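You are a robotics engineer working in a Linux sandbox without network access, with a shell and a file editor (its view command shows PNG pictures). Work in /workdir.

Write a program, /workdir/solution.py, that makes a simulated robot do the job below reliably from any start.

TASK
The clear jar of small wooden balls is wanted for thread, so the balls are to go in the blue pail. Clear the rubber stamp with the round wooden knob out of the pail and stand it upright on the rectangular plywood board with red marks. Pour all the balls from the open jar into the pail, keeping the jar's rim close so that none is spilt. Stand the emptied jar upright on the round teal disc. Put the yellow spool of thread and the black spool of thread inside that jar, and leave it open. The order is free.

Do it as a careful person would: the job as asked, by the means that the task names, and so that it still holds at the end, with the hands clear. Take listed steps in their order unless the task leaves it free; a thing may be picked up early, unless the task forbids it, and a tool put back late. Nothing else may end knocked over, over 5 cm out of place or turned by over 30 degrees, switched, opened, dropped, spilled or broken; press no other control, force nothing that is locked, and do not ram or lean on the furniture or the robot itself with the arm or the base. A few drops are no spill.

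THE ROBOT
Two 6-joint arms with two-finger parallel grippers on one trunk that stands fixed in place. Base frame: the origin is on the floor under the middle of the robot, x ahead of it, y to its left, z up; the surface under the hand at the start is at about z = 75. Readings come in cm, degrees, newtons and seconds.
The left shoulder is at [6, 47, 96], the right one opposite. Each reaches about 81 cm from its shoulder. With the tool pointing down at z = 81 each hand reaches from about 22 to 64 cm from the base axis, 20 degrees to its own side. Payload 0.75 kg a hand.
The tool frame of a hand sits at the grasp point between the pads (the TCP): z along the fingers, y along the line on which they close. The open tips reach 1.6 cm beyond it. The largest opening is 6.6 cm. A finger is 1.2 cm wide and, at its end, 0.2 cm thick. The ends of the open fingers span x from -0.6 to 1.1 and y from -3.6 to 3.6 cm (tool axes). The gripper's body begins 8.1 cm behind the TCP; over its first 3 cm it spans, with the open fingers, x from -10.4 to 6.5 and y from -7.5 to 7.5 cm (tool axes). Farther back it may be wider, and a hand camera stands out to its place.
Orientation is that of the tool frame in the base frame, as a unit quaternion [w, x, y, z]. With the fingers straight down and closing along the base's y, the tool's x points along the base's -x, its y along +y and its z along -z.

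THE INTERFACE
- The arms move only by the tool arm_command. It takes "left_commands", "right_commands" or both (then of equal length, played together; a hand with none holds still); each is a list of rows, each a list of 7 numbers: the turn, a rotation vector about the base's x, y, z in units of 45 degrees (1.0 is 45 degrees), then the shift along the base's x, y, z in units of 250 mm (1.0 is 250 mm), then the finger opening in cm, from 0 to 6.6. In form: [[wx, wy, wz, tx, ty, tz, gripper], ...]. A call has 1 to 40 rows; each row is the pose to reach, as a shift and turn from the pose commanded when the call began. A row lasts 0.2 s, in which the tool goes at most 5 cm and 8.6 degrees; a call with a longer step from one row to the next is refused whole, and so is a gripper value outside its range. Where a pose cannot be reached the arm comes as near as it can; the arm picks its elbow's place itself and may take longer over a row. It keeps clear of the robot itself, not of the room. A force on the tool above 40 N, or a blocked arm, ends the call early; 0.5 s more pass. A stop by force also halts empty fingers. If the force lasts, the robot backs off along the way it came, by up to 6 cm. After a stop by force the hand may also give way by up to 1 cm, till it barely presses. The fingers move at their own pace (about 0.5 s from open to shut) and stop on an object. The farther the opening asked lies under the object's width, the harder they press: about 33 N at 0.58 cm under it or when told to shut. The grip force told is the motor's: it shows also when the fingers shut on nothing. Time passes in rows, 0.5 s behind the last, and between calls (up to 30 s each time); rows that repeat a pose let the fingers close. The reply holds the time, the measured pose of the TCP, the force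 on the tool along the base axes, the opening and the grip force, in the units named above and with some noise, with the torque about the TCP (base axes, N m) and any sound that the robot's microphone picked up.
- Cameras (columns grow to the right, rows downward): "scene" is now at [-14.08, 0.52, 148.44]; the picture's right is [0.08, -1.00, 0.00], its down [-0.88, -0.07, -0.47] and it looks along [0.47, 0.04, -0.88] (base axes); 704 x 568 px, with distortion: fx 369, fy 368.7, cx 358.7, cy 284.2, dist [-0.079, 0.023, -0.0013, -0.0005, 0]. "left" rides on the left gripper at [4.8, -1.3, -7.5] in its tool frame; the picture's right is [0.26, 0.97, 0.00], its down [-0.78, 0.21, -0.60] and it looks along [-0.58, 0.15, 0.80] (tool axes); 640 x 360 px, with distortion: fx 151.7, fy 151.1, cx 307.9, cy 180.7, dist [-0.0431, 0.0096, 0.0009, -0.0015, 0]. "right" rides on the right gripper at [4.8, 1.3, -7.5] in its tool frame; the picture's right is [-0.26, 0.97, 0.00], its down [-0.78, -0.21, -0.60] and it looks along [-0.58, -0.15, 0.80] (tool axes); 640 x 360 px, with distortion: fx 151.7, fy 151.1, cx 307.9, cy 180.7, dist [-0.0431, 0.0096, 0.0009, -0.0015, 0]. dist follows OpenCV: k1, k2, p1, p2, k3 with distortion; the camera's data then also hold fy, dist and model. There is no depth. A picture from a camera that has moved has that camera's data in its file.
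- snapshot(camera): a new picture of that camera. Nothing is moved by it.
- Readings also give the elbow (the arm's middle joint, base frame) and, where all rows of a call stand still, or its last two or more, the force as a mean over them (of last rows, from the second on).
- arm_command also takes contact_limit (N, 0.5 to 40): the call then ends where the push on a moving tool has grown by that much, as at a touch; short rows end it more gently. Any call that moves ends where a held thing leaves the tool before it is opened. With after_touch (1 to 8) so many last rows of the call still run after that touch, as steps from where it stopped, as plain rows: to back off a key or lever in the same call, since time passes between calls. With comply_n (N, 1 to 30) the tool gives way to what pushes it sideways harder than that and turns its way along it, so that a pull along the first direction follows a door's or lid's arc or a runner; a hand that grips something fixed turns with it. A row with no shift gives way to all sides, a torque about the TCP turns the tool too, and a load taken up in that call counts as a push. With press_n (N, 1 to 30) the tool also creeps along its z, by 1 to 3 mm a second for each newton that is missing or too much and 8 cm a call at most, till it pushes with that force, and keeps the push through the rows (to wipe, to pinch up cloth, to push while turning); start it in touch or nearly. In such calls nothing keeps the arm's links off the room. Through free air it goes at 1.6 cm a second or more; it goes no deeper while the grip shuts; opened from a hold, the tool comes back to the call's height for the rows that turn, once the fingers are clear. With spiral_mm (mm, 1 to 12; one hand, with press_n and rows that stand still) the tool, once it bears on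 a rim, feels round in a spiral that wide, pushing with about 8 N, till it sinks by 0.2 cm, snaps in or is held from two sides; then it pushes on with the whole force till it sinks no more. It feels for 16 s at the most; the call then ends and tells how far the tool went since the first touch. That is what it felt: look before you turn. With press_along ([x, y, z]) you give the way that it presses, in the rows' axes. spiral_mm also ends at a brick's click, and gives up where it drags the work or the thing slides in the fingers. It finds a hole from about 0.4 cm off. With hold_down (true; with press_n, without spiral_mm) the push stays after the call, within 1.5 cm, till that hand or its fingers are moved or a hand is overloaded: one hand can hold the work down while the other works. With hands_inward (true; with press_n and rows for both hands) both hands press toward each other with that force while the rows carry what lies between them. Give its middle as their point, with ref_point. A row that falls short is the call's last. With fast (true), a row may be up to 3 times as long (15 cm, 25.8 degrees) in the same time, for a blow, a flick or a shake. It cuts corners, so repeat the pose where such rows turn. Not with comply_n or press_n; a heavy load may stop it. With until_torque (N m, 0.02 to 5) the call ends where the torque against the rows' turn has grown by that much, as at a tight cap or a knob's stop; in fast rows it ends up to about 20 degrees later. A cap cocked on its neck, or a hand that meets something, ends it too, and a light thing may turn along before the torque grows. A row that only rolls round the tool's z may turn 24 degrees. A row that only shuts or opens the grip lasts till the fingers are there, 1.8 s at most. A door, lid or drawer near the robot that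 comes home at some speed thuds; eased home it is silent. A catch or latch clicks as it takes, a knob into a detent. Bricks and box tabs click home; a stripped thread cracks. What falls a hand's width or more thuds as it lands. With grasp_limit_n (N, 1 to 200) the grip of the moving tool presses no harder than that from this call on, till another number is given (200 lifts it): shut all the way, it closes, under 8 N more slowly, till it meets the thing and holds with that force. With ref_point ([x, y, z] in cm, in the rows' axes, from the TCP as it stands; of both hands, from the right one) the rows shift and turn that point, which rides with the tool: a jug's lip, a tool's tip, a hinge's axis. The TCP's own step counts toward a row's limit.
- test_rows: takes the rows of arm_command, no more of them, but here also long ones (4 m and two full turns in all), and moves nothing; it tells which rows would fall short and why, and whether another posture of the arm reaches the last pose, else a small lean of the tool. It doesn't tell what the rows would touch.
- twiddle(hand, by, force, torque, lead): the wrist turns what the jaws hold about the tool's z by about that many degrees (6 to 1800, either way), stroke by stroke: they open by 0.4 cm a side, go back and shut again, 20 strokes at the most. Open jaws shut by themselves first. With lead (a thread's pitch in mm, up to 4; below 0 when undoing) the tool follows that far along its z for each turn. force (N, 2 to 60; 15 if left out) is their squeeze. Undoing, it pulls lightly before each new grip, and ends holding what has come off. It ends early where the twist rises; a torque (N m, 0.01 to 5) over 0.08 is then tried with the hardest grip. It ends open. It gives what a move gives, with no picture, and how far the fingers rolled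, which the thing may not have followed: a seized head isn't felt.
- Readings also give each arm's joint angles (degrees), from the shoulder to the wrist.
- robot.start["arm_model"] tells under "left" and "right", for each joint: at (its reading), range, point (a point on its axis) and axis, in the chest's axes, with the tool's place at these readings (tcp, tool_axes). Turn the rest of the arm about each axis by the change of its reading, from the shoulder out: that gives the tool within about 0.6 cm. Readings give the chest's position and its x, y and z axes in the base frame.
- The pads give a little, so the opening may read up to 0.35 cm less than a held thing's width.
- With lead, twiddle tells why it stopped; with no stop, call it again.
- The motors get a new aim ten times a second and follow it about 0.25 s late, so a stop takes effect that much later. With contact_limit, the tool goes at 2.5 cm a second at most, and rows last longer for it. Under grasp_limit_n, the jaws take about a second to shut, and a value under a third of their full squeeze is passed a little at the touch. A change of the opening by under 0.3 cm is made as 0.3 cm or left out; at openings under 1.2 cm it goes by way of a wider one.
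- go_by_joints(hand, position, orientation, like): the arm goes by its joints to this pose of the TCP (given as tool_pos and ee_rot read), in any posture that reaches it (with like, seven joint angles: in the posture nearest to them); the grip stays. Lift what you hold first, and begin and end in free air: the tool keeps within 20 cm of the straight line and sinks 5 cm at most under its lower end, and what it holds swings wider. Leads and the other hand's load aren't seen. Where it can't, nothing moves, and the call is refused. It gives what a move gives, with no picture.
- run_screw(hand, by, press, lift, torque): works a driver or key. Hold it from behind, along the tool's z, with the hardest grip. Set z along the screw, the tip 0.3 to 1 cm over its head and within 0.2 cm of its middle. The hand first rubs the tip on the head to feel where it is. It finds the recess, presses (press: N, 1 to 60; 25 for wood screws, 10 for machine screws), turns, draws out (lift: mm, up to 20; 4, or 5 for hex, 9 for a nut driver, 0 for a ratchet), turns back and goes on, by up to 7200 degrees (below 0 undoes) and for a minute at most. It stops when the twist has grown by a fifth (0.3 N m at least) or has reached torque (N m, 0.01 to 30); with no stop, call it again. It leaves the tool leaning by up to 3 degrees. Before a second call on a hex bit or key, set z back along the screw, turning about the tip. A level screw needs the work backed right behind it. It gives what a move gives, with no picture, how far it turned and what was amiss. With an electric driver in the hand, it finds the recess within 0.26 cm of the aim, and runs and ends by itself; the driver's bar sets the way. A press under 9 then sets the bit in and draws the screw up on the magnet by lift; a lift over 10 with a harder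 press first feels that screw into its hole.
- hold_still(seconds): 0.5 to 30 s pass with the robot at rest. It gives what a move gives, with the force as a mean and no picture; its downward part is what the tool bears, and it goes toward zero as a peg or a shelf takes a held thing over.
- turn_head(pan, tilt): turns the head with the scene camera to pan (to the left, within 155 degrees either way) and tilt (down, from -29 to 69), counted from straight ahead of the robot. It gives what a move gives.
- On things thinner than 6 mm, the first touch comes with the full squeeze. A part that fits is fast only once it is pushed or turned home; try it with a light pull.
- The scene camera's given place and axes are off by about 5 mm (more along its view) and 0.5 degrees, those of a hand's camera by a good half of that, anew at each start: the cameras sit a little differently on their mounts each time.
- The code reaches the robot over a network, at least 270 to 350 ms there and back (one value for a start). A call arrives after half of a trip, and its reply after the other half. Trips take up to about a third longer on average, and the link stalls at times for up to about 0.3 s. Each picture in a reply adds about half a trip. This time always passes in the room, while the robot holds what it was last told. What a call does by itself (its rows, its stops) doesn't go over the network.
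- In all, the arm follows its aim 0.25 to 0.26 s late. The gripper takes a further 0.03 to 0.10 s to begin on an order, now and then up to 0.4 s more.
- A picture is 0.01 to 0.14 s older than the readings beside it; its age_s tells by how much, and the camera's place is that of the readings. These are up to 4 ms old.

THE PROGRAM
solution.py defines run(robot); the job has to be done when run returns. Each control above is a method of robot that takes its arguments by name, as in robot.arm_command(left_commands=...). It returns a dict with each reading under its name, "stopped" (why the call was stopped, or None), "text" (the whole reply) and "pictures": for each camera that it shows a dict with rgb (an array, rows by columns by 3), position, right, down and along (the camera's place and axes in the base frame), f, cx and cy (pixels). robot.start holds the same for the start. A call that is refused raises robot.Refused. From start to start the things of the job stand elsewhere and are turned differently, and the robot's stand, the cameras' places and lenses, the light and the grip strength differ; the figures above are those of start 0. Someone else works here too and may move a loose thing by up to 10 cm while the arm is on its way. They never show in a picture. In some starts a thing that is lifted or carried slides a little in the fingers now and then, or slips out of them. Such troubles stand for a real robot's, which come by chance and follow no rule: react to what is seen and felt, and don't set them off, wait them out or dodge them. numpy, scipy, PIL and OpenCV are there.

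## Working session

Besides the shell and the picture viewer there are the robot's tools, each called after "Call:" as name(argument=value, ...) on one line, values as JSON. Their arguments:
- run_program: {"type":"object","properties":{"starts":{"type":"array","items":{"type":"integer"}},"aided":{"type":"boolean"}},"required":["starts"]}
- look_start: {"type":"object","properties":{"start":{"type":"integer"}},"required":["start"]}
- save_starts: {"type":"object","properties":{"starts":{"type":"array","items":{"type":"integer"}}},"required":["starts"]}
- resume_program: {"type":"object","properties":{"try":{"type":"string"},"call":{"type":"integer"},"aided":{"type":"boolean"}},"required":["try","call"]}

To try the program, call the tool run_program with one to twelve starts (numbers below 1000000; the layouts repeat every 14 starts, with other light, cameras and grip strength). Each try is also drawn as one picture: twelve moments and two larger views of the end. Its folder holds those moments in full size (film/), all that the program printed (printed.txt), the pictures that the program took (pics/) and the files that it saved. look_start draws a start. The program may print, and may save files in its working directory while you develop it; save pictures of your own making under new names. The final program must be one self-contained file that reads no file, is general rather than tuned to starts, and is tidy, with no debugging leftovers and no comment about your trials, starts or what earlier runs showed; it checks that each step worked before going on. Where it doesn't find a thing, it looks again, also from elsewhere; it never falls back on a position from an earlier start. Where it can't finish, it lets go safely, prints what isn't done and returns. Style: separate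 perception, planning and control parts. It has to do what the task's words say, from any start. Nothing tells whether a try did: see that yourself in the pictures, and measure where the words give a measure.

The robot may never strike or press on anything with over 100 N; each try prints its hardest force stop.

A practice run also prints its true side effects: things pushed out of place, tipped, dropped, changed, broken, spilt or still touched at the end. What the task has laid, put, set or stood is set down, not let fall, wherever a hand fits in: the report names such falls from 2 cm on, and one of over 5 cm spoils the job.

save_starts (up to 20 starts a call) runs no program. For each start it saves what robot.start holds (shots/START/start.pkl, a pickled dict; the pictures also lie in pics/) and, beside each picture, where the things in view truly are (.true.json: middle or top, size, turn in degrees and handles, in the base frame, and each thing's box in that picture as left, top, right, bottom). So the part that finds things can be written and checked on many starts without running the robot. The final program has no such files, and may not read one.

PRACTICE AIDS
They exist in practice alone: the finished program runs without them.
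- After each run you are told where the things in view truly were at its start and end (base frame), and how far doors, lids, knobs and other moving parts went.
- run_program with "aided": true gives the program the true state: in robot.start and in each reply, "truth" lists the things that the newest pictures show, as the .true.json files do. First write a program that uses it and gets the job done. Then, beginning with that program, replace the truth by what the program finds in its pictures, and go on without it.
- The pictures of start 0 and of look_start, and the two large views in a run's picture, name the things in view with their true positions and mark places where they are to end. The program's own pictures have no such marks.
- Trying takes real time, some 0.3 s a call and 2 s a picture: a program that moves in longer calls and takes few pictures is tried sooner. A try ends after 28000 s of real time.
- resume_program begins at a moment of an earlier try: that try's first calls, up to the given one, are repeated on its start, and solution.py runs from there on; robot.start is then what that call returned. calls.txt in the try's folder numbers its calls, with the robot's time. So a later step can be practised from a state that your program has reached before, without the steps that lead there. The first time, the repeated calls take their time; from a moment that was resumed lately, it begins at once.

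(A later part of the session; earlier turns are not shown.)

```bash
cd /workdir && cat src/b_perception.py
```

```text
# ======================================================================================
# Perception
# ======================================================================================

# A colour is (brightness, red over green, green over blue) in logs, relative to the table top.
Colour = namedtuple("Colour", "mean spread")
BARE = Colour((0.0, 0.0, 0.0), (0.25, 0.07, 0.07))
TEAL = Colour((0.2, -0.42, -0.19), (0.6, 0.12, 0.12))
WHITE = Colour((0.55, -0.13, -0.16), (0.3, 0.12, 0.12))
PLYWOOD = Colour((0.2, 0.04, 0.11), (0.4, 0.1, 0.12))
RED = Colour((-0.14, 0.42, 0.08), (0.5, 0.17, 0.18))
BALLS = Colour((-0.6, 0.02, 0.12), (0.45, 0.1, 0.14))
THREADS = {"yellow": Colour((-0.4, 0.02, 0.95), (0.6, 0.15, 0.45)),
           "black": Colour((-1.5, -0.09, -0.24), (0.55, 0.2, 0.25))}

# Weights of red, green and blue that make an outline stand out.
BRIGHTNESS = np.array([1, 1, 1]) / 3
BLUENESS = np.array([-1.0, 0.4, 0.6])
YELLOWNESS = np.array([0.5, 0.5, -0.6])
WHITENESS = np.array([0.0, 0.0, 1.0])

WORK_ZONE = ((22.0, 66.0), (-52.0, 52.0))
SPARE_ZONE = ((28.0, 56.0), (-46.0, 46.0))
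MAP_ZONE = ((22.0, 88.0), (-60.0, 54.0))

Circle = namedtuple("Circle", "centre scale support")
Match = namedtuple("Match", "score pose")


class View:
    """One picture with its camera model."""

    def __init__(self, picture):
        self.rgb = picture["rgb"].astype(np.float32)
        left, _, right = np.linalg.svd(
            np.column_stack([picture["right"], picture["down"], picture["along"]]))
        self.pose = Pose(np.array(picture["position"], float), left @ right)
        self.matrix = np.array([[picture["f"], 0, picture["cx"]],
                                [0, picture.get("fy", picture["f"]), picture["cy"]], [0, 0, 1.0]])
        self.distortion = np.array(picture.get("dist", np.zeros(5)), float)
        self.hidden = np.zeros(self.rgb.shape[:2], np.uint8)
        self.table = None

    def project(self, points, pose=None):
        local = (pose or self.pose).to_local(points)
        depth = np.maximum(local[..., 2], 1e-3)
        x, y = np.clip(local[..., 0] / depth, -4, 4), np.clip(local[..., 1] / depth, -4, 4)
        k1, k2, p1, p2, k3 = self.distortion
        r2 = np.minimum(x * x + y * y, 8.0)
        gain = 1 + r2 * (k1 + r2 * (k2 + r2 * k3))
        u = x * gain + 2 * p1 * x * y + p2 * (r2 + 2 * x * x)
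        v = y * gain + 2 * p2 * x * y + p1 * (r2 + 2 * y * y)
        pixels = np.stack([u, v], -1) * self.matrix.diagonal()[:2] + self.matrix[:2, 2]
        return np.where(local[..., 2:] > 0.1, pixels, -1e4)

    def rays(self, pixels):
        """Unit sight lines in the camera's own axes."""
        flat = cv2.undistortPointsIter(np.asarray(pixels, float).reshape(-1, 1, 2), self.matrix,
                                       self.distortion, None, None, (3, 20, 1e-6)).reshape(-1, 2)
        return unit(np.column_stack([flat, np.ones(len(flat))])).reshape(*pixels.shape[:-1], 3)

    def sample(self, image, points):
        """Values of a one-channel image at points in space; NaN where the picture has none."""
        pixels = self.project(points).astype(np.float32)
        count = pixels.size // 2
        padded = np.resize(pixels, (-(-count // 1024), 1024, 2))
        image = np.where(self.hidden, np.nan, image).astype(np.float32)
        values = cv2.remap(image, padded, None, cv2.INTER_LINEAR, borderValue=np.nan)
        return values.ravel()[:count].reshape(pixels.shape[:-1])

    def hide(self, points):
        """Ignore the part of the picture that a convex body covers."""
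        hull = cv2.convexHull(np.round(self.project(points)).astype(np.int32))
        cv2.fillConvexPoly(self.hidden, hull, 1)
        cv2.polylines(self.hidden, [hull], True, 1, 5)

    def channel(self, weights):
        return (self.rgb / self.table) @ weights

    def tint(self):
        logs = np.log((self.rgb + 8) / (self.table + 8))
        return np.dstack([logs.mean(2), logs[..., 0] - logs[..., 1], logs[..., 1] - logs[..., 2]])

    def likeness(self, colour):
        return np.exp(-0.5 * (((self.tint() - colour.mean) / colour.spread) ** 2).sum(2))


def table_colour(view):
    """Colour of the bare table top in this camera, the reference for all other colours."""
    points = lattice(np.arange(32, 58, 0.7), np.arange(-45, 45, 0.7), [TABLE])
    seen = np.column_stack([view.sample(view.rgb[..., k], points) for k in range(3)])
    seen = seen[np.isfinite(seen).all(1)]
    seen = seen[(seen[:, 0] > seen[:, 2]) & (seen.sum(1) > 150)]
    if len(seen) < 100:
        raise Setback("the table is not in view")
    return np.median(seen, axis=0)


def seen_mean(values, least=0.4):
    """Mean over the last axis of what is in view; NaN if too little of it is."""
    seen = np.isfinite(values)
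    count = seen.sum(-1)
    total = np.where(seen, values, 0).sum(-1) / np.maximum(count, 1)
    return np.where(count >= least * values.shape[-1], total, np.nan)


def around(place, reach):
    return (place[0] - reach, place[0] + reach), (place[1] - reach, place[1] + reach)


class Spots:
    """Candidate places on a level, each with axes (toward the camera, sideways, up)."""

    def __init__(self, view, zone, step, z):
        self.view = view
        self.places = lattice(np.arange(*zone[0], step), np.arange(*zone[1], step), [z])
        toward = unit((view.pose.p - self.places) * [1, 1, 0] + 1e-6 * np.array([1, 0, 0]))
        self.axes = np.stack([toward, np.cross(UP, toward), np.broadcast_to(UP, toward.shape)], 1)

    def sample(self, image, pattern):
        return self.view.sample(image, self.places[:, None] + np.asarray(pattern) @ self.axes)

    def mean(self, image, pattern):
        return seen_mean(self.sample(image, pattern))

    def best(self, score, least):
        score = np.nan_to_num(score, nan=-1.0)
        index = score.argmax()
        self.view.score = score[index]
        return self.places[index] if score[index] >= least else None


def edge_offsets(view, image, points, normals, reach):
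    """How far along each normal the image falls most steeply, and by how much."""
    steps = np.linspace(-reach, reach, 41)
    profile = view.sample(image, points[:, None] + steps[:, None] * normals[:, None])
    pixel = np.linalg.norm(points - view.pose.p, axis=1).mean() / view.matrix[0, 0]
    width = max(0.7 * pixel / (steps[1] - steps[0]), 0.7)
    fall = np.nan_to_num(-gaussian_filter1d(profile, width, axis=1, order=1))
    peak = np.clip(fall.argmax(1), 1, len(steps) - 2)
    before, top, after = (fall[np.arange(len(peak)), peak + k] for k in (-1, 0, 1))
    fine = np.clip(0.5 * (after - before) / np.maximum(2 * top - before - after, 1e-9), -1, 1)
    is_peak = (top >= before) & (top >= after) & (before != 0) & (after != 0)
    return steps[peak] + fine * (steps[1] - steps[0]), np.where(is_peak, 3.5 * width * top, 0.0)


def fit_circle(view, image, centre, radius, reach, contrast, slack=0.1):
    """Fit the outline of a level circle that is brighter than its surroundings in the image."""
    spokes = ring(1.0, count=72)
    design = spokes + UP
    pixel = np.linalg.norm(centre - view.pose.p) / view.matrix[0, 0]
    size = radius
    for narrowing in (1.0, 0.7, 0.5):
        offsets, strength = edge_offsets(view, image, centre + size * spokes, spokes,
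                                         max(narrowing * reach, 3 * pixel))
        strong = strength > contrast
        fix = np.zeros(3)
        for tolerance in np.geomspace(max(reach, pixel), 0.6 * pixel, 6):
            weight = strong / (1 + ((offsets - design @ fix) / tolerance) ** 2)
            hold = pixel / (slack * radius)
            fix = np.linalg.lstsq(np.vstack([design * weight[:, None], np.diag([0.1, 0.1, hold])]),
                                  np.r_[offsets * weight, 0, 0, hold * (radius - size)], rcond=None)[0]
        centre, size = centre + fix * [1, 1, 0], size + fix[2]
    support = np.mean(strong & (np.abs(offsets - design @ fix) < pixel))
    return Circle(centre, size / radius, support)


def ranged(view, circle):
    """Centre of a fitted circle of known size, with its distance taken from how large it looks."""
    return view.pose.p + (circle.centre - view.pose.p) / circle.scale


def pail_blue(view):
    return np.clip((-0.15 - view.tint()[..., 1]) / 0.2, 0, 1)


def find_pail(view, zone=WORK_ZONE):
    blue = pail_blue(view)
    spots = Spots(view, zone, 0.7, RIM)
    inside = np.vstack([ring(0.88 * PAIL_RADIUS, count=20), ring(0.6 * PAIL_RADIUS)])
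    outside = ring(1.12 * PAIL_RADIUS, count=24, span=(70, 290))
    place = spots.best(spots.mean(blue, inside) - spots.mean(blue, outside), 0.6)
    if place is None:
        return None
    rim = fit_circle(view, view.channel(BLUENESS), place, PAIL_RADIUS, 1.6, 0.15, slack=0.005)
    return at_height(rim.centre, TABLE) if rim.support > 0.25 else None


def find_rim(view, near, reach):
    """Centre of the pail's rim from close above, where its size tells how far away it is."""
    blue = pail_blue(view)
    centres = at_height(near, RIM) + lattice(*[np.arange(-reach, reach, 0.4)] * 2, np.arange(-3, 3.1, 0.4))
    inside, outside = (view.sample(blue, centres[:, None] + ring(PAIL_RADIUS + k, count=36))
                       for k in (-0.4, 0.4))
    score = np.nan_to_num(inside - outside).mean(1)
    view.score = score.max()
    if score.max() < 0.3:
        return None
    return ranged(view, fit_circle(view, blue, centres[score.argmax()], PAIL_RADIUS, 0.6, 0.3))


def find_disc(view, zone=WORK_ZONE):
    teal = view.likeness(TEAL)
    spots = Spots(view, zone, 0.5, TABLE + DISC_HEIGHT)
    inside = ring(DISC_RADIUS - 0.6, count=20)
    outside = ring(DISC_RADIUS + 0.8, count=20)
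    place = spots.best(spots.mean(teal, inside) - spots.mean(teal, outside), 0.45)
    if place is None:
        return None
    edge = fit_circle(view, view.channel(BLUENESS), place, DISC_RADIUS, 0.9, 0.15, slack=0.02)
    return edge.centre if edge.support > 0.4 else None


def range_disc(view, near):
    """Middle of the disc from close above, where its size tells how far away it is."""
    edge = fit_circle(view, view.channel(BLUENESS), near, DISC_RADIUS, 1.2, 0.15)
    return ranged(view, edge) if edge.support > 0.5 else None


def find_board(view, zone=WORK_ZONE):
    """Middle of the plywood board, found by its red marks."""
    red = view.likeness(RED)
    spots = Spots(view, zone, 0.6, TABLE + BOARD_HEIGHT)
    marks = spots.mean(red, np.vstack([ring(0.7, count=5), ring(1.4, count=9), ring(2.1)]))
    wood = spots.mean(view.likeness(PLYWOOD), ring(3.4, count=16))
    place = spots.best(np.sqrt(np.minimum(marks, 0.4) * wood), 0.42)
    return None if place is None else fit_board(view, place)


def fit_board(view, place):
    """Middle of the board that lies near this place, by its four edges."""
    yellow = view.channel(YELLOWNESS)
    ends = lattice([-BOARD_LENGTH / 2, BOARD_LENGTH / 2], np.linspace(-3, 3, 7), [0])
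    sides = lattice(np.linspace(-7, 7, 12), [-BOARD_WIDTH / 2, BOARD_WIDTH / 2], [0])
    border = np.vstack([ends, sides])
    outward = np.sign(np.vstack([ends * [1, 0, 0], sides * [0, 1, 0]]))
    yaw = 0.0
    for reach, step, yaws, margin in ((5.0, 0.5, np.arange(0, 180, 6), 0.7),
                                      (0.6, 0.15, np.arange(-4, 5), 0.3)):
        places = place + lattice(*[np.arange(-reach, reach + 1e-6, step)] * 2, [0])
        turns = np.array([turn(np.radians(yaw + extra) * UP).T for extra in yaws])
        inner, outer = (view.sample(yellow, places[:, None, None] + (border + k * outward) @ turns)
                        for k in (-margin, margin))
        contrast = np.nan_to_num(np.clip(inner - outer, -0.2, 0.2)).mean(-1)
        index = np.unravel_index(contrast.argmax(), contrast.shape)
        place, yaw = places[index[0]], yaw + yaws[index[1]]
    view.score = contrast.max()
    return place if contrast.max() > 0.05 else None


def find_spool(view, name, zone=WORK_ZONE):
    """Foot of the standing spool with thread of this colour."""
    white, thread = view.likeness(WHITE), view.likeness(THREADS[name])
    spots = Spots(view, zone, 0.3, TABLE)
    top = spots.mean(white, ring(0.9, SPOOL_HEIGHT, 8))
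    body = spots.mean(thread, np.vstack([ring(THREAD_RADIUS, z, 3, (-45, 45)) for z in (0.9, 1.8, 2.7)]))
    beside = spots.mean(thread, lattice([0, 1], [-2.0, 2.0], [1.8]))
    place = spots.best(np.sqrt(top * np.maximum(body - beside, 0)), 0.5)
    if place is None:
        return None
    flange = fit_flange(view, place + SPOOL_HEIGHT * UP, slack=0.01)
    return at_height(flange.centre, TABLE) if flange.support > 0.3 else place


def fit_flange(view, centre, slack=0.1):
    return fit_circle(view, view.channel(WHITENESS), centre, SPOOL_RADIUS, 0.7, 0.2, slack=slack)


def find_flange(view, near, reach):
    """The white top of a standing spool, seen from above."""
    white = view.likeness(WHITE)
    spots = Spots(view, around(near, reach), 0.15, near[2])
    dull = spots.mean(white, ring(0.1, count=3)) + spots.mean(white, ring(1.8, count=16))
    place = spots.best(spots.mean(white, ring(0.9)) - dull / 2, 0.25)
    if place is None:
        return None
    flange = fit_flange(view, place)
    return flange if flange.support > 0.55 else None


def find_full_jar(view, zone=WORK_ZONE):
    """Foot of the jar, by the mottled heap of balls in it and then by its outline."""
    brightness = view.tint()[..., 0]
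    spots = Spots(view, zone, 0.4, TABLE)
    heap = np.vstack([ring(2.3, z, 7, (-65, 65)) for z in (1.0, 1.8, 2.6)] + [ring(1.2, 3.0, 7)])
    beside = np.vstack([ring(3.7, 0.0, 7, (-80, 80)), lattice([0], [-3.6, 3.6], [1.5, 3.0])])
    shade = spots.sample(brightness, heap)
    grain = seen_mean(np.abs(shade - spots.sample(brightness, heap + [0.2, 0.4, 0.0])))
    darker = seen_mean(np.clip(spots.sample(brightness, beside) - seen_mean(shade)[:, None], 0, 0.6))
    colour = spots.mean(view.likeness(BALLS), heap)
    place = spots.best(colour * darker / 0.6 * np.minimum(grain / 0.1, 1), 0.47)
    foot = None if place is None else find_clear_jar(view, place, 2.0)
    return place if foot is None else foot


def outlines_of(view, parts):
    """For each convex part of a body, the points of its outline that this camera sees, and their normals."""
    sight = unit(np.vstack(parts).mean(0) - view.pose.p)
    plane, nearer, outlines = square_to(sight), [], []
    for part in sorted(parts, key=lambda part: part.mean(0) @ sight):
        rays = part - view.pose.p
        depth = rays @ sight
        flat = (rays @ plane.T / depth[:, None]).astype(np.float32)
        corners = cv2.convexHull(flat, returnPoints=False).ravel()
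        loop = np.r_[corners, corners[0]]
        length = np.r_[0, np.cumsum(np.linalg.norm(np.diff(flat[loop], axis=0), axis=1))]
        marks = np.arange(0, length[-1], 0.35 / depth.mean())
        columns = np.column_stack([flat, part / depth[:, None], 1 / depth])[loop].T
        even = np.column_stack([np.interp(marks, length, column) for column in columns])
        along = unit(np.roll(even[:, :2], -1, 0) - np.roll(even[:, :2], 1, 0))
        shown = [all(cv2.pointPolygonTest(hull, tuple(row[:2]), False) < 0 for hull in nearer) for row in even]
        if any(shown):
            outlines.append((even[shown, 2:5] / even[shown, 5:], along[shown] @ [[0, -1], [1, 0]] @ plane))
        nearer.append(flat[corners])
    return outlines


def any_edges(view):
    """A judge of shifted outlines: how well edges of any colour run along them; unseen parts count as chance."""
    down, right = np.gradient(cv2.GaussianBlur(view.tint() * [1, 3, 3], (0, 0), 1.0), axis=(0, 1))
    size = np.sqrt((right ** 2 + down ** 2).sum(2)) + 1e-9
    field = ((right + 1j * down) ** 2).sum(2) / size / (size + 0.02)

    def judge(points, normals, shifts):
        along = view.project(points + 0.05 * np.cross(normals, unit(points - view.pose.p))) - view.project(points)
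        wanted, places = (unit(along) @ [1j, -1]) ** 2, shifts[:, None] + points
        fit = view.sample(field.real, places) * wanted.real + view.sample(field.imag, places) * wanted.imag
        return np.nan_to_num(fit, nan=0.3).mean(-1)
    return judge


def glass_edges(view):
    """A judge of shifted outlines: how much darker it is just inside them, as behind glass."""
    brightness = cv2.GaussianBlur(view.tint()[..., 0], (0, 0), 0.5)

    def judge(points, normals, shifts):
        inner, outer = (view.sample(brightness, shifts[:, None] + points + k * normals) for k in (-0.15, 0.15))
        return seen_mean(np.clip(outer - inner, -0.1, 0.2), 0.5)
    return judge


def match_body(view, judge, name, poses, reach, depth=0.0):
    """The pose whose outline fits best, shifted within reach on its level and within depth off it."""
    def best(poses, span, rises):
        matches = []
        for pose in poses:
            outlines = outlines_of(view, [pose.to_world(part) for part in BODIES[name].parts])
            sight = outlines[0][0].mean(0) - view.pose.p
            shifts = lattice(span, span, rises) @ np.array([[1, 0, 0], [0, 1, 0], sight / sight[2]])
            fits = [np.fmax(judge(points, normals, shifts), 0) for points, normals in outlines]
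            scores = np.prod(fits, axis=0) ** (1 / len(fits))
            matches.append(Match(scores.max(), pose.shifted(shifts[scores.argmax()])))
        return max(matches, key=lambda match: match.score)

    rough = best(poses, np.arange(-reach, reach, 0.25), [0]).pose
    middle = place_of(name, rough)
    spun = [standing(middle, angle).carry(rough.shifted(-middle))
            for angle in (range(-6, 7, 3) if len(poses) > 1 else [0])]
    match = best(spun, np.arange(-0.49, 0.5, 0.07), np.arange(-depth, depth + 0.01, 0.2))
    view.score = match.score
    return match


def find_clear_jar(view, near, reach):
    """Foot of the standing jar, by its outline."""
    match = match_body(view, glass_edges(view), "jar", [standing(near)], reach)
    return match.pose.p if match.score > 0.095 else None


def find_body(view, name, near, reach, rests):
    """Frame of the stamp or a spool that rests in one of these ways; its size tells how far away it is."""
    judge, matches = any_edges(view), []
    for rest in rests:
        upright_span, tipped_span = (180, 360) if name == "stamp" else (1, 180)
        poses = [resting(name, near, heading, rest)
                 for heading in range(0, upright_span if rest == UPRIGHT else tipped_span, 12)]
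        match = match_body(view, judge, name, poses, reach, 1.4)
        matches.append(match._replace(score=match.score - 0.03 * (rest in LEANING)))
    match = max(matches, key=lambda match: match.score)
    view.score, view.scores = match.score, [round(float(m.score), 2) for m in matches]
    return match.pose if match.score > (0.46 if name == "stamp" else 0.55) else None


def find_threads(view, name, zone=WORK_ZONE):
    """Places of small patches of this thread's colour with something pale at them, the likeliest first."""
    thread, white = view.likeness(THREADS[name]), view.likeness(WHITE)
    spots = Spots(view, zone, 0.3, TABLE + SPOOL_RADIUS)
    patch = spots.mean(thread, ring(0.8, count=8)) - 2 * spots.mean(thread, ring(3.2, count=16))
    pale = np.nan_to_num([spots.sample(white, ring(radius, count=16)) for radius in (1.9, 2.2, 2.5)]).max((0, 2))
    score, places = np.nan_to_num(patch * np.minimum(0.5 + pale, 1)), []
    while len(places) < 3 and score.max() > 0.25:
        places.append(at_height(spots.places[score.argmax()], TABLE))
        score[np.linalg.norm(spots.places - places[-1], axis=1) < 4] = 0
    return places


def find_free_places(view):
    """Places with nothing but bare table around them."""
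    spots = Spots(view, SPARE_ZONE, 2.0, TABLE)
    bare = spots.sample(view.likeness(BARE), np.vstack([ring(radius, count=20) for radius in (1, 2.5, 4, 5.5)]))
    return spots.places[(np.nan_to_num(bare) > 0.1).mean(1) > 0.95]


def area_within(view, mask, points):
    """Area in square cm that a mask covers inside the outline of some points, at their distance."""
    hull = cv2.convexHull(view.project(points).astype(np.int32))
    region = cv2.fillConvexPoly(np.zeros_like(view.hidden), hull, 1)
    solid = cv2.morphologyEx(mask * region * (1 - view.hidden), cv2.MORPH_OPEN, np.ones((3, 3)))
    return solid.sum() * (np.linalg.norm(points.mean(0) - view.pose.p) / view.matrix[0, 0]) ** 2


def thread_area(view, foot, name):
    """How much thread of this colour shows inside the standing jar."""
    inside = foot + np.vstack([ring(MOUTH_RADIUS, z) for z in (0.5, JAR_HEIGHT)])
    return area_within(view, view.likeness(THREADS[name]) > 0.3, inside)


def ball_area(view, jar):
    """How much wood shows at the shoulder of the upturned jar, seen against the pail."""
    tint = cv2.GaussianBlur(view.tint(), (0, 0), 1.0)
    wooden = (tint[..., 0] > -0.9) & (tint[..., 1] > -0.15) & (tint[..., 2] > -0.12)
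    return area_within(view, wooden, jar.to_world(np.vstack([ring(2.3, z) for z in (4.4, 6.6)])))


def find_camera_mount(view, tool):
    """How far the hand camera sits from its stated place, in tool axes, by the open fingertips."""
    points, normals, tangents = [], [], []
    for side in (-1, 1):
        near, far = np.array([0.84, side * 3.32, TIP]), np.array([-0.15, side * 3.32, TIP])
        edges = ((far, near - far, (0, 0, 1), np.linspace(0.25, 0.75, 5)),
                 (far, np.array([-0.27, side * 0.05, -1]), (-1, 0, 0.25), np.linspace(0.3, 2, 8)),
                 (near + [0, side * 0.15, 0], np.array([0.22, side * 0.39, -1]), (1, 0, 0.25),
                  np.linspace(0.3, 2, 8)))
        for start, direction, normal, shares in edges:
            points += [start + share * direction for share in shares]
            normals += [normal] * len(shares)
            tangents += [direction] * len(shares)
    points, normals = tool.to_world(points), unit(np.array(normals)) @ tool.R.T
    along = unit(view.project(points + 0.01 * np.array(tangents) @ tool.R.T) - view.project(points))
    across = np.column_stack([-along[:, 1], along[:, 0]])
    dark = -view.rgb.mean(2)
    shift = np.zeros(3)
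    for reach, image, scale in ((1.2, np.maximum(dark, -70), 2.0), (0.8, np.maximum(dark, -70), 1.0),
                                (0.4, dark, 0.5), (0.3, dark, 0.5)):
        offsets, _ = edge_offsets(view, image, points - shift, normals, reach)
        found = view.project(points - shift + offsets[:, None] * normals)
        fit = least_squares(lambda s: np.r_[((view.project(points - s) - found) * across).sum(1), s],
                            shift, loss="cauchy", f_scale=scale)
        shift = fit.x
    return shift @ tool.R, np.mean(np.abs(fit.fun[:-3]) < 0.7)


def match_table(view, survey, sights, pose, search, least):
    """Points of the table top in the head camera's picture, and the pixels that show them here."""
    def features(rgb):
        logs = np.log(rgb + 12)
        grey = logs.mean(2)
        return np.dstack([grey, 1.2 * (logs[..., 0] - logs[..., 2]), 2.5 * (logs[..., 1] - grey)])

    half = 8
    rays = sights @ pose.R.T
    points = pose.p + rays * ((TABLE + 0.2 - pose.p[2]) / np.minimum(rays[..., 2:], -1e-3))
    valid = rays[..., 2] < -0.2
    for axis, (low, high) in enumerate(MAP_ZONE):
        valid &= (points[..., axis] > low) & (points[..., axis] < high)
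    expected = cv2.remap(features(survey.rgb), survey.project(points).astype(np.float32), None,
                         cv2.INTER_LINEAR)
    expected = cv2.GaussianBlur(expected, (0, 0), 0.7)
    actual = cv2.GaussianBlur(features(view.rgb), (0, 0), 0.8)
    valid = cv2.erode(valid.astype(np.uint8), np.ones((2 * half + 3,) * 2), borderValue=0)
    corners = sum(cv2.cornerMinEigenVal(np.ascontiguousarray(expected[..., k]), 7) for k in range(3))
    corners *= valid * (1 - view.hidden)
    rows, columns = np.nonzero((corners == cv2.dilate(corners, np.ones((7, 7))))
                               & (corners > 0.002 * corners.max()))
    places, pixels = [], []
    for index in np.argsort(-corners[rows, columns])[:400]:
        v, u = rows[index], columns[index]
        top, left = max(0, v - half - search), max(0, u - half - search)
        score = cv2.matchTemplate(actual[top:v + half + search + 1, left:u + half + search + 1],
                                  expected[v - half:v + half + 1, u - half:u + half + 1],
                                  cv2.TM_CCOEFF_NORMED)
        _, peak, _, (a, b) = cv2.minMaxLoc(score)
        if peak > least and 0 < a < score.shape[1] - 1 and 0 < b < score.shape[0] - 1:
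            before = np.array([score[b, a - 1], score[b - 1, a]])
            after = np.array([score[b, a + 1], score[b + 1, a]])
            fine = 0.5 * (after - before) / (2 * peak - before - after + 1e-9)
            places.append(points[v, u])
            pixels.append(np.array([left + a + half, top + b + half]) + fine)
    return np.array(places), np.array(pixels)


def commonest_turn(seen, wanted):
    """The small rotation that brings the most sight lines onto their targets."""
    best, most = np.eye(3), 0.0
    for pair in np.random.default_rng(0).integers(len(seen), size=(200, 2)):
        left, _, right = np.linalg.svd(wanted[pair].T @ seen[pair])
        guess = left @ np.diag([1, 1, np.linalg.det(left @ right)]) @ right
        count = np.exp(-(np.linalg.norm(seen @ guess.T - wanted, axis=1) / 0.02) ** 2).sum()
        if count > most and np.trace(guess) > 2.97:
            best, most = guess, count
    return best


def locate_hand(view, survey, camera_pose, error, spread):
    """The hand's pose error (turn in radians, shift) that lines its picture up with the survey.

    camera_pose maps an error to the camera's pose; error and spread are the prior.
    """
    height, width = view.hidden.shape
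    sights = view.rays(lattice(np.arange(height), np.arange(width))[:, ::-1]).reshape(height, width, 3)
    estimate = error.copy()
    for search, least, scales in ((24, 0.7, (3, 3, 2, 2)), (5, 0.8, (1.5, 1.5, 1, 1)),
                                  (3, 0.8, (1.2, 0.8, 0.8, 0.8))):
        pose = camera_pose(estimate)
        places, pixels = match_table(view, survey, sights, pose, search, least)
        if len(places) < 12:
            return None
        if search > 5:
            rough = commonest_turn(view.rays(pixels) @ pose.R.T, unit(places - pose.p))
            estimate[:3] += turn_of(rough)
            estimate[3:] += pose.p - camera_pose(estimate).p

        def misfit(guess):
            return view.project(places, camera_pose(guess)) - pixels

        for scale in scales:
            weight = 1 / (1 + (misfit(estimate) ** 2).sum(1, keepdims=True) / scale ** 2)
            estimate = least_squares(lambda e: np.r_[(misfit(e) * weight).ravel(), (e - error) / spread],
                                     estimate, method="lm").x
    view.matches = (np.linalg.norm(misfit(estimate), axis=1) < 1.2).sum()
    return estimate if view.matches >= 12 else None
```

```bash
cd /workdir && cat src/c_planning.py
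```

```text
# ======================================================================================
# Planning
# ======================================================================================

SHOULDERS = {"left": np.array([6.0, 47.0, 96.0]), "right": np.array([6.0, -47.0, 96.0])}
UPPER_ARM, UPPER_ARM_BEND, FOREARM, HAND_LENGTH = 30.59, np.radians(11.24), 30.0, 19.98
JOINT_RANGES = np.array([(-175, 175), (-104, 70), (34, 178), (-175, 175), (-105, 126), (-175, 175)])

# The wrist is bent one way to reach down and the other way to reach ahead.
DOWN, AHEAD = 1, -1

# The gap that the hand keeps on its way from place to place.
AMPLE = 2.5

# The back of the table holds tall things that are no part of the job.
CLUTTER_FROM, CLUTTER_TOP = 63.0, 93.0

# Roll and pitch of the tool while pouring; the dip keeps the gripper's body above the pail's rim.
TILTING = ((0, 5), (45, 15), (75, 25), (100, 30))
POURING = ((125, 30), (150, 25), (165, 14), (172, 2), (176, -10))
POUR_ROOM = 3.2

# Where a tipped thing can be pinched, in its own frame, and along which of its axes the fingers close.
TOPS = {"stamp": KNOB_HEIGHT, **dict.fromkeys(SPOOLS, SPOOL_HEIGHT - SPOOL_RADIUS)}
PINCHES = {"stamp": [*[((0, 0, KNOB_HEIGHT), axis) for axis in (0, 1)],
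                     *[((0, y, STAMP_BLOCK / 2), axis) for y in (-2.3, 2.3) for axis in (0, 2)]],
           **dict.fromkeys(SPOOLS, [((0, 0, SPOOL_HEIGHT / 2), 1)])}
PINCH_DEPTH, PINCH_OPENING = 0.9, 6.0


class Grip(namedtuple("Grip", "name wrist load")):
    """A way to hold a thing; load is the thing's frame in tool axes."""

    def at(self, thing):
        """The tool's pose when the thing has this frame."""
        return thing.carry(self.load.inverse())

    def outline(self):
        body = BODIES[self.name]
        return self.load.to_world(np.vstack([ring(body.radius, z) for z in np.linspace(0, body.height, 5)]))


def grips(name, wrist, pitches, height, depth):
    """Grips that put the point at this height on an upright thing's axis this far along the fingers."""
    return [Grip(name, wrist, pinching(height * UP, 0, pitch, depth).inverse()) for pitch in pitches]


def pinching(point, heading, pitch, depth):
    axes = tool_axes(heading, pitch)
    return Pose(point - axes @ [PAD_X, 0, depth], axes)


def tool_axes(heading, pitch, roll=0.0):
    """Fingers toward the heading, pitched below the level, closing sideways unless rolled."""
    return (turn(np.radians(heading) * UP) @ turn([0, np.radians(90 + pitch), 0])
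            @ turn(np.radians(roll) * UP))


def pitch_of(pose):
    return np.degrees(np.arctan2(-pose.R[2, 2], -pose.R[2, 0]))


def bearing(arm, place):
    offset = place - SHOULDERS[arm.hand]
    return np.degrees(np.arctan2(offset[1], offset[0]))


def hand_points(opening):
    """The outline of fingers, rail, camera bracket, hand camera and wrist, in tool axes."""
    return np.vstack([
        finger_points(opening, step=1.35),
        lattice([-1.8, 1.8], np.linspace(-7.5, 7.5, 11), [-8.1, -10.3]),
        lattice([-4.0, 2.8], np.linspace(-3, 3, 5), [-8.1, -10.3]),
        lattice(np.linspace(-10.6, -5.0, 5), np.linspace(-2.9, 2.9, 5), [-9.5]),
        lattice([-11.7], np.linspace(-2.9, 2.9, 5), [-11.0, -12.4, -13.7]),
        lattice([4.3, 6.5], np.linspace(-2.5, 2.5, 4), [-7.1, -9.3]),
        *[ring(3.5, z) for z in np.arange(-24.0, -11.0, 2.0)]])


def joint_angles(arm, wrist, pose):
    """The six joint angles for a tool pose; a pose out of reach gives the stretched arm."""
    pose = arm.as_read(pose)
    reach = pose.p - HAND_LENGTH * pose.R[:, 2] - SHOULDERS[arm.hand]
    length = np.clip(np.linalg.norm(reach), 1.0, UPPER_ARM + FOREARM - 0.01)
    yaw, lean = np.arctan2(reach[1], reach[0]), np.arctan2(np.hypot(*reach[:2]), reach[2])
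    upper = lean - np.arccos((UPPER_ARM ** 2 + length ** 2 - FOREARM ** 2) / (2 * UPPER_ARM * length))
    fore = lean + np.arccos((FOREARM ** 2 + length ** 2 - UPPER_ARM ** 2) / (2 * FOREARM * length))
    rest = (turn(yaw * UP) @ turn([0, fore, 0])).T @ pose.R
    side = 1 if arm.hand == "right" else -1
    return np.degrees([side * yaw, upper - UPPER_ARM_BEND, fore - upper + UPPER_ARM_BEND,
                       side * np.arctan2(wrist * rest[1, 2], wrist * rest[0, 2]),
                       wrist * np.arccos(np.clip(rest[2, 2], -1, 1)),
                       side * np.arctan2(wrist * rest[2, 1], -wrist * rest[2, 0])])


def steps(poses, length=3.0, angle=6.0):
    """The way through these poses in short steps, without the first pose."""
    path = []
    for start, end in zip(poses, poses[1:]):
        count = int(np.ceil(max(np.linalg.norm(end.p - start.p) / length, 1e-3,
                                np.degrees(np.linalg.norm(turn_of(end.R @ start.R.T))) / angle)))
        path += [start.blend(end, (k + 1) / count) for k in range(count)]
    return path


def ease(arm, wrist, path):
    """Degrees that the joints keep from their limits, from a straight wrist and from a flip."""
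    angles = np.array([joint_angles(arm, wrist, pose) for pose in path])
    return min((angles - JOINT_RANGES[:, 0]).min(), (JOINT_RANGES[:, 1] - angles).min(),
               np.abs(angles[:, 4]).min() - 12, 60 - np.abs(np.diff(angles, axis=0)).max(initial=0))


def room(outline, path, things):
    """The least gap along a path between points that ride on the tool and the things."""
    points = np.array([pose.to_world(outline) for pose in path])
    gap = min(points[..., 2].min() - TABLE,
              np.maximum(CLUTTER_FROM - points[..., 0], points[..., 2] - CLUTTER_TOP).min())
    for name, foot in things.items():
        out, up = np.linalg.norm((points - foot)[..., :2], axis=-1), points[..., 2] - foot[2]
        if name == "pail":
            off = out - np.interp(up, [0, PAIL_HEIGHT], [PAIL_FOOT_RADIUS, PAIL_RADIUS])
            side = np.sign([[flat_distance(pose.p, foot) - PAIL_RADIUS] for pose in path])
            beside = np.where([[pose.p[2] < RIM] for pose in path], side * off, np.abs(off))
            gap = min(gap, np.where(up < PAIL_HEIGHT, beside, np.hypot(off, up - PAIL_HEIGHT)).min())
        elif name in BODIES:
            gap = min(gap, np.hypot(np.maximum(out - BODIES[name].radius, 0),
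                                    np.maximum(up - BODIES[name].height, 0)).min())
    return gap


def without(things, *names):
    return {name: place for name, place in things.items() if name not in names}


def retreat_from(pose):
    """The pose straight above from which the hand is free to turn, even out of the pail."""
    return Pose(at_height(pose.p, max(pose.p[2] + 5, RIM - 3)), pose.R)


def merit_of(arm, wrist, outline, path, things, least):
    """How well a path suits the arm and the room around it; below zero it is too tight."""
    gap = room(outline, path, things)
    spare = ease(arm, wrist, path) if gap >= least else -1
    return 1 + min(gap, AMPLE) + min(spare, 8) / 16 + min(spare, 24) / 60 if spare >= 0 else -1.0


def best_reach(arm, grip, place, opening, things):
    """Merit and frame of the best heading for the grip on a thing that stands at this place."""
    outline, options = hand_points(opening), []
    for swing in range(-140, 141, 10):
        thing = standing(place, bearing(arm, place) + swing)
        pose = grip.at(thing)
        back = [pose.shifted(-k * pose.R[:, 2]) for k in (8, 6, 4, 2)] if grip.wrist == AHEAD else []
        path = [*back, pose, *steps([pose, retreat_from(pose)])]
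        options.append((merit_of(arm, grip.wrist, outline, path, things, 0.4) - abs(swing) / 150, thing))
    return max(options, key=lambda option: option[0])


def plan_reach(arm, grip, place, opening, things):
    merit, thing = best_reach(arm, grip, place, opening, things)
    if merit < 0:
        raise Setback(f"there is no room for the hand with the {label(grip.name)}")
    return thing


def choose_grip(arm, candidates, opening, *sites):
    """The grip that suits all sites (place, things around it); earlier candidates are preferred."""
    scores = [min(best_reach(arm, grip, place, opening, things)[0] for place, things in sites)
              - 0.15 * rank for rank, grip in enumerate(candidates)]
    return candidates[int(np.argmax(scores))]


def plan_route(arm, wrist, outline, start, goal, things):
    """Up, across at the lowest height that clears everything, and down; None if there is no way.

    Up there the fingers are raised as far as the joints need it. Failing that, the way is a slope.
    """
    steepest, (low, high) = max(pitch_of(start), pitch_of(goal)), sorted([start.p[2], goal.p[2]])
    at_ends = ease(arm, wrist, [start]), ease(arm, wrist, [goal])
    for needed in np.minimum([6.0, 0.5], min(at_ends) - 0.5):
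        for height in np.r_[high + np.arange(0, 32, 2), np.arange(high - 3, low - 3, -3)]:
            for pitch in steepest - np.arange(0, 42, 3):
                across = [Pose(at_height(end.p, max(height, end.p[2])),
                               tool_axes(heading_of(end), min(pitch_of(end), pitch))) for end in (start, goal)]
                if room(outline, across[:1] + steps(across), things) < AMPLE:
                    break
                if ease(arm, wrist, steps([start, *across, goal])) >= needed:
                    return across + [goal]
    return None


def low_hand_points():
    """The hand without its fingertips, which come close to the support of a lying thing."""
    points = hand_points(PINCH_OPENING)
    return points[points[:, 2] < TIP - 2]


def plan_righting(arm, name, thing, things):
    """For a thing that lies on its support: a grip near its top and the frame to stand it in, or None."""
    options = []
    for spin, lying, raised in ((0, 130, 40), (180, 45, 135)):
        heading = direction_of(thing.R[:, 2]) + spin
        start = pinching(thing.to_world(TOPS[name] * UP), heading, lying, PINCH_DEPTH)
        grip = Grip(name, DOWN, start.inverse().carry(thing))
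        goal = Pose(start.p, tool_axes(heading, raised)).carry(grip.load)
        goal = goal.shifted(place_of(name, thing) - place_of(name, goal))
        end = grip.at(goal)
        path = [start, *steps([start, retreat_from(start), retreat_from(end), end])]
        options.append((merit_of(arm, DOWN, low_hand_points(), path, things, 1.2), (grip, goal)))
    merit, plan = max(options, key=lambda option: option[0])
    return plan if merit > 2.5 else None


def plan_pinches(arm, name, thing, things):
    """Grips from above on a tipped thing, the best first; the closing fingers draw it to their middle."""
    outline, options = low_hand_points(), []

    def option(point, heading, skew, pitch, aside):
        pose = pinching(point, heading + skew, pitch, PINCH_DEPTH)
        pose = pose.shifted(aside * pose.R[:, 1])
        merit = merit_of(arm, DOWN, outline, [pose, *steps([pose, retreat_from(pose)])], things, -0.3)
        return merit - abs(skew) / 100 - abs(aside) / 4, pose

    variants = lattice((0, -15, 15, -30, 30), (90, 80, 70, 64, 58, 52), (0, -0.5, 0.5, -1, 1))
    for site, axis in PINCHES[name]:
        if abs(thing.R[2, axis]) < 0.4 and site[1] * thing.R[2, 1] > -1:
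            for heading in direction_of(thing.R[:, axis]) + np.array([-90, 90]):
                options.append(max((option(thing.to_world(site), heading, *variant) for variant in variants),
                                   key=lambda option: option[0]))
    return [Grip(name, DOWN, pose.inverse().carry(thing))
            for merit, pose in sorted(options, key=lambda option: -option[0]) if merit >= 0]


def plan_relaying(arm, name, thing, free_places, things):
    """A grip on a tipped thing, and a frame to lay it down in from which it can be stood up."""
    places = sorted(free_places, key=lambda place: abs(flat_distance(place, SHOULDERS[arm.hand]) - 36))[:24:2]
    centred = thing.shifted(-place_of(name, thing))
    for grip in plan_pinches(arm, name, thing, things):
        outline = np.vstack([hand_points(PINCH_OPENING), grip.outline()])
        start = retreat_from(grip.at(thing))
        if not plan_route(arm, DOWN, outline, start, arm.parking(DOWN), things):
            continue
        for place in places:
            for heading in bearing(arm, place) + np.array([90, -90, 70, -70, 110, -110]):
                goal = standing(place, heading - direction_of(thing.R[:, 2])).carry(centred)
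                end = grip.at(goal)
                if (merit_of(arm, DOWN, low_hand_points(), [end, retreat_from(end)], things, 1.2) > 2.5
                        and all(plan_righting(arm, name, resting(name, place, heading + skew, ON_SIDE), things)
                                for skew in (0, -15, 15))
                        and plan_route(arm, DOWN, outline, start, retreat_from(end), things)):
                    return grip, goal
    raise Setback(f"the {label(name)} lies where the hand cannot stand it up")


def plan_view(arm, point, heading, steepest, distance, things):
    """The way to a pose whose camera sees a point just clear of the fingers; None if there is none."""
    outline = arm.outline()
    for farther, swing, pitch in lattice((0, 4), (0, -30, 30, -60, 60), range(steepest, 40, -4)):
        axes = tool_axes(heading + swing, pitch)
        pose = Pose(point - axes @ (arm.mount.p + [0, 0, distance + farther]), axes)
        if ease(arm, DOWN, [pose]) > 12 and room(outline, [pose, retreat_from(pose)], things) > 1.5:
            return plan_route(arm, DOWN, outline, arm.pose, pose, things)
    return None


def plan_pour(arm, grip, pail):
    """Tool poses that turn the jar over, its lip as near the pail's middle and rim as the hand allows.

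    Till the balls are about to roll, the whole hand stays above the rim.
    """
    mouth = grip.load.to_world(ring(MOUTH_RADIUS, JAR_HEIGHT, 24))
    outline = np.vstack([hand_points(2 * JAR_RADIUS), grip.outline()])
    lips = sorted(lattice(np.arange(-5.0, -1.9, 0.5), [0], RIM + np.arange(1, 18, 0.5)),
                  key=lambda lip: lip[2] - lip[0])

    def pouring(roll, pitch, above):
        axes = tool_axes(0, pitch, roll)
        lowest = min(mouth @ axes.T, key=lambda point: point[2])
        for lip in lips:
            pose = Pose(lip - lowest, axes)
            if room(outline, [pose], {"pail": TABLE * UP}) >= POUR_ROOM:
                break
        return pose.shifted(above * max(RIM + POUR_ROOM - pose.to_world(outline)[:, 2].min(), 0) * UP)

    local = ([pouring(*turns, True) for turns in TILTING] + [pouring(*turns, False) for turns in POURING])
    options = []
    for swing in range(-50, 51, 10):
        frame = Pose(at_height(pail, 0), turn(np.radians(bearing(arm, pail) + swing) * UP))
        poses = [frame.carry(pose) for pose in local]
        options.append((min(ease(arm, AHEAD, poses[:1] + steps(poses)), 12) - abs(swing) / 20, poses))
    score, poses = max(options, key=lambda option: option[0])
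    if score < -2:
        raise Setback("the arm cannot turn the jar over the pail")
    return poses[:len(TILTING)], poses[len(TILTING):]
```

```bash
cd /workdir && cat src/d_control.py
```

```text
# ======================================================================================
# Control
# ======================================================================================

PARKING = {DOWN: (24.0, 112.0, 88.0), AHEAD: (38.0, 102.0, 5.0)}  # ahead of shoulder, height, pitch

# A hand on its way down has met something when it falls this far behind against the lesser
# of these forces, or when it feels the greater.
STALL, BEARING, FIRM = 0.85, 3.0, 18.0


class Arm:
    """One arm with its hand camera. Its pose is the motors' reading, corrected by that camera."""

    def __init__(self, robot, hand):
        self.robot, self.hand = robot, hand
        self.opening, self.held = OPEN, None
        self.held_width, self.taken_at, self.slid = 0.0, None, False
        self.error, self.located_at = np.zeros(6), None
        self.update(robot.start)
        view = View(robot.start["pictures"][hand])
        self.stated_mount = self.mount = self.read.inverse().carry(view.pose)
        self.mount_fit, self.table = 0.5, None
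        self.calibrate(view)

    def update(self, reply):
        w, x, y, z = reply[f"{self.hand}_ee_rot"]
        self.read = Pose(np.array(reply[f"{self.hand}_tool_pos"], float),
                         Rotation.from_quat([x, y, z, w]).as_matrix())
        self.joints = np.array(reply[f"{self.hand}_joint angles"], float)
        self.width = reply[f"{self.hand}_gripper_width"]
        self.squeeze = reply[f"{self.hand}_gripper_force"]
        self.upward_force = reply[f"{self.hand}_force"][2]

    def corrected(self, error):
        return Pose(self.read.p + error[3:], turn(error[:3]) @ self.read.R)

    def as_read(self, pose):
        return Pose(pose.p - self.error[3:], turn(self.error[:3]).T @ pose.R)

    @property
    def pose(self):
        return self.corrected(self.error)

    @property
    def wrist(self):
        return DOWN if self.joints[5] > 0 else AHEAD

    def outline(self):
        points = hand_points(self.width)
        return np.vstack([points, self.held.outline()]) if self.held else points

    def load(self):
        """The frame of the thing in the hand."""
        return self.pose.carry(self.held.load)

    def calibrate(self, view):
        """Keep the best fit of the camera's mount to the open fingertips."""
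        if self.width > OPEN - 0.1 and self.mount_fit < 0.9:
            shift, fit = find_camera_mount(view, self.read)
            if fit > self.mount_fit:
                self.mount, self.mount_fit = self.stated_mount.shifted(shift), fit

    def look(self, survey=None):
        """A picture from the hand; with a survey, the hand also finds its own pose in it."""
        view = View(self.robot.snapshot(camera=self.hand)["pictures"][self.hand])
        self.read = view.pose.carry(self.stated_mount.inverse())
        self.calibrate(view)
        view.pose = self.pose.carry(self.mount)
        for side in (1, -1):
            finger = finger_points(self.width, length=7.0)
            finger = np.vstack([finger[finger[:, 1] * side > 0],
                                lattice([-4.0], side * (self.width / 2 + np.array([0.4, 7.0])), [-8.0])])
            view.hide(self.pose.to_world(finger))
        if survey is not None:
            self.locate(view, survey)
        if self.table is None:
            self.table = table_colour(view)
        view.table = self.table
        return view

    def locate(self, view, survey):
        """Update the pose correction, trusting the old one the less the more the joints have turned."""
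        change = 90.0 if self.located_at is None else np.abs(self.joints - self.located_at).max()
        spread = np.repeat([np.radians(min(0.5 + change / 24, 4.0)), min(0.15 + change / 120, 0.9)], 3)
        error = locate_hand(view, survey, lambda e: self.corrected(e).carry(self.mount), self.error, spread)
        if error is not None:
            self.error, self.located_at = error, self.joints
            view.pose = self.pose.carry(self.mount)

    def level(self, view, point, height):
        """Correct the hand's height by a point that it sees and whose true height is known."""
        self.error[5] += np.clip(height - point[2], -1.6, 1.6)
        view.pose = self.pose.carry(self.mount)
        return at_height(point, height)

    def command(self, rows, **options):
        reply = self.robot.arm_command(**{f"{self.hand}_commands": rows}, **options)
        self.update(reply)
        self.check_hold()
        if reply["stopped"]:
            raise Setback(f"the {self.hand} hand was stopped ({reply['stopped']})")

    def check_hold(self):
        """Notice by the fingers' opening and squeeze that the held thing has slid or is gone."""
        if not self.held or (abs(self.width - self.held_width) < 0.35 and self.squeeze > 5):
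            return
        self.update(self.robot.hold_still(seconds=0.5))
        name = self.held.name
        if self.width < 1.0:
            self.held = None
            raise Slip(name, at_height(self.pose.p, TABLE))
        if abs(self.width - self.held_width) >= 0.35 and not self.slid:
            self.held_width, self.slid = self.width, True
            raise Setback(f"the {label(name)} has slid in the fingers")

    def row(self, pose):
        """The row that takes the hand from where it is to the pose."""
        rotation = turn_of(self.as_read(pose).R @ self.read.R.T)
        return [*map(float, np.degrees(rotation) / 45), *map(float, (pose.p - self.pose.p) / 25),
                float(self.opening)]

    def move(self, *poses, pace=1.0):
        poses = list(poses)
        while poses:
            path = []
            while poses and len(path) < 22:
                start = path[-1] if path else self.pose
                leg = steps([start, poses[0]], 3.5 * pace, 6.0 * pace)
                if len(path) + len(leg) <= 22:
                    poses.pop(0)
                path = (path + leg)[:22]
            self.command([self.row(pose) for pose in path])
            if np.linalg.norm(path[-1].p - self.pose.p) > 4.5:
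                raise Setback(f"the {self.hand} hand falls short of its way")

    def settle(self, pose, tolerance=0.2, pace=0.5):
        """Move to the pose, then make up for what the soft joints leave undone."""
        for _ in range(5):
            if np.linalg.norm(pose.p - self.pose.p) < tolerance:
                return
            self.move(pose, pace=pace)
        if np.linalg.norm(pose.p - self.pose.p) > tolerance + 0.6:
            raise Setback(f"the {self.hand} hand does not get to its place")

    def travel(self, goal, things):
        route = plan_route(self, self.wrist, self.outline(), self.pose, goal, things)
        if route is None:
            raise Setback(f"there is no free way for the {self.hand} hand")
        self.move(*route)

    def parking(self, wrist):
        ahead, height, pitch = PARKING[wrist]
        return Pose(at_height(SHOULDERS[self.hand] + [ahead, 0, 0], height), tool_axes(0, pitch))

    def park(self, things):
        """Go out of the head camera's sight of the table."""
        if np.linalg.norm(self.pose.p - self.parking(self.wrist).p) > 6:
            self.travel(self.parking(self.wrist), things)

    def bend_wrist(self, wrist, things):
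        """Change over to the other posture of the wrist, away from the things."""
        if self.wrist != wrist:
            self.park(things)
            like = np.insert(joint_angles(self, wrist, self.parking(wrist)), 2, 0.0)
            goal = self.as_read(self.parking(wrist))
            quaternion = np.roll(Rotation.from_matrix(goal.R).as_quat(), 1)
            self.update(self.robot.go_by_joints(hand=self.hand, position=goal.p.tolist(),
                                              orientation=quaternion.tolist(), like=like.tolist()))

    def set_opening(self, opening):
        self.opening = min(opening, OPEN)
        self.command([self.row(self.pose)] * 2)

    def grasp(self, grip, thing, widths):
        """Shut the fingers on the thing; their opening must then lie between the two widths."""
        before = self.opening
        self.set_opening(0.0)
        if not widths[0] < self.width < widths[1]:
            self.set_opening(before)
            raise Setback(f"the fingers did not take the {label(grip.name)}")
        load = self.pose.inverse().carry(thing)
        self.held = grip._replace(load=load.shifted((grip.load.p - load.p) * [0, 1, 0]))
        self.held_width, self.taken_at, self.slid = self.width, self.pose, False

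    def release(self, opening):
        self.held = None
        self.set_opening(opening)

    def release_in_mouth(self):
        """Open the fingers a little; where they wedge in the jar's mouth, shut them and try higher up."""
        opening = self.width + 0.55
        for _ in range(4):
            self.release(opening)
            if self.width > opening - 0.15:
                return
            self.set_opening(0.0)
            self.settle(self.pose.shifted(0.7 * UP), 0.3)
        raise Setback("the fingers have no room to open")

    def sink(self, pose, start):
        """Go down from this far above the pose in small steps; True if something holds the hand up."""
        self.settle(pose.shifted((start + 1.8) * UP), 0.5)
        self.move(pose.shifted(start * UP), pace=0.5)
        behind = 0.0
        while self.upward_force < FIRM and behind < (STALL if self.upward_force > BEARING else 2 * STALL):
            height = self.pose.p[2]
            if height < pose.p[2] + 0.1:
                return False
            step = min(0.35, height - pose.p[2])
            self.move(Pose(at_height(pose.p, height - step), pose.R))
            behind = max(behind + step - 1.3 * (height - self.pose.p[2]), 0.0)
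        return True

    def unload(self):
        """Stop pressing down, so that the hand does not drop when it lets go."""
        self.move(self.pose.shifted(0.4 * UP))

    def set_down(self, pose, early=2.4):
        """Lower the held thing till it bears on its support, at most this much above the pose, and let go."""
        if not self.sink(pose.shifted(-2 * UP), early + 2):
            raise Setback(f"the {label(self.held.name)} finds nothing to stand on")
        if self.pose.p[2] > pose.p[2] + early + 0.2:
            raise Setback(f"the {label(self.held.name)} meets something on its way down")
        thing = self.load()
        self.unload()
        self.release(OPEN)
        self.withdraw()
        return thing

    def put_back(self, things):
        """Set the held thing down where it was taken."""
        if flat_distance(self.pose.p, self.taken_at.p) > 3:
            self.travel(self.taken_at.shifted(8 * UP), without(things, self.held.name))
        return self.set_down(self.taken_at, 4.0)

    def withdraw(self):
        """Take the fingers off the thing between them, or lift what they hold."""
        pose = self.pose
        if self.wrist == DOWN:
            self.move(retreat_from(pose), pace=0.5)
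        else:
            self.move(pose.shifted(5 * UP if self.held else 3.5 * UP - 4 * pose.R[:, 2]), pace=0.5)
```

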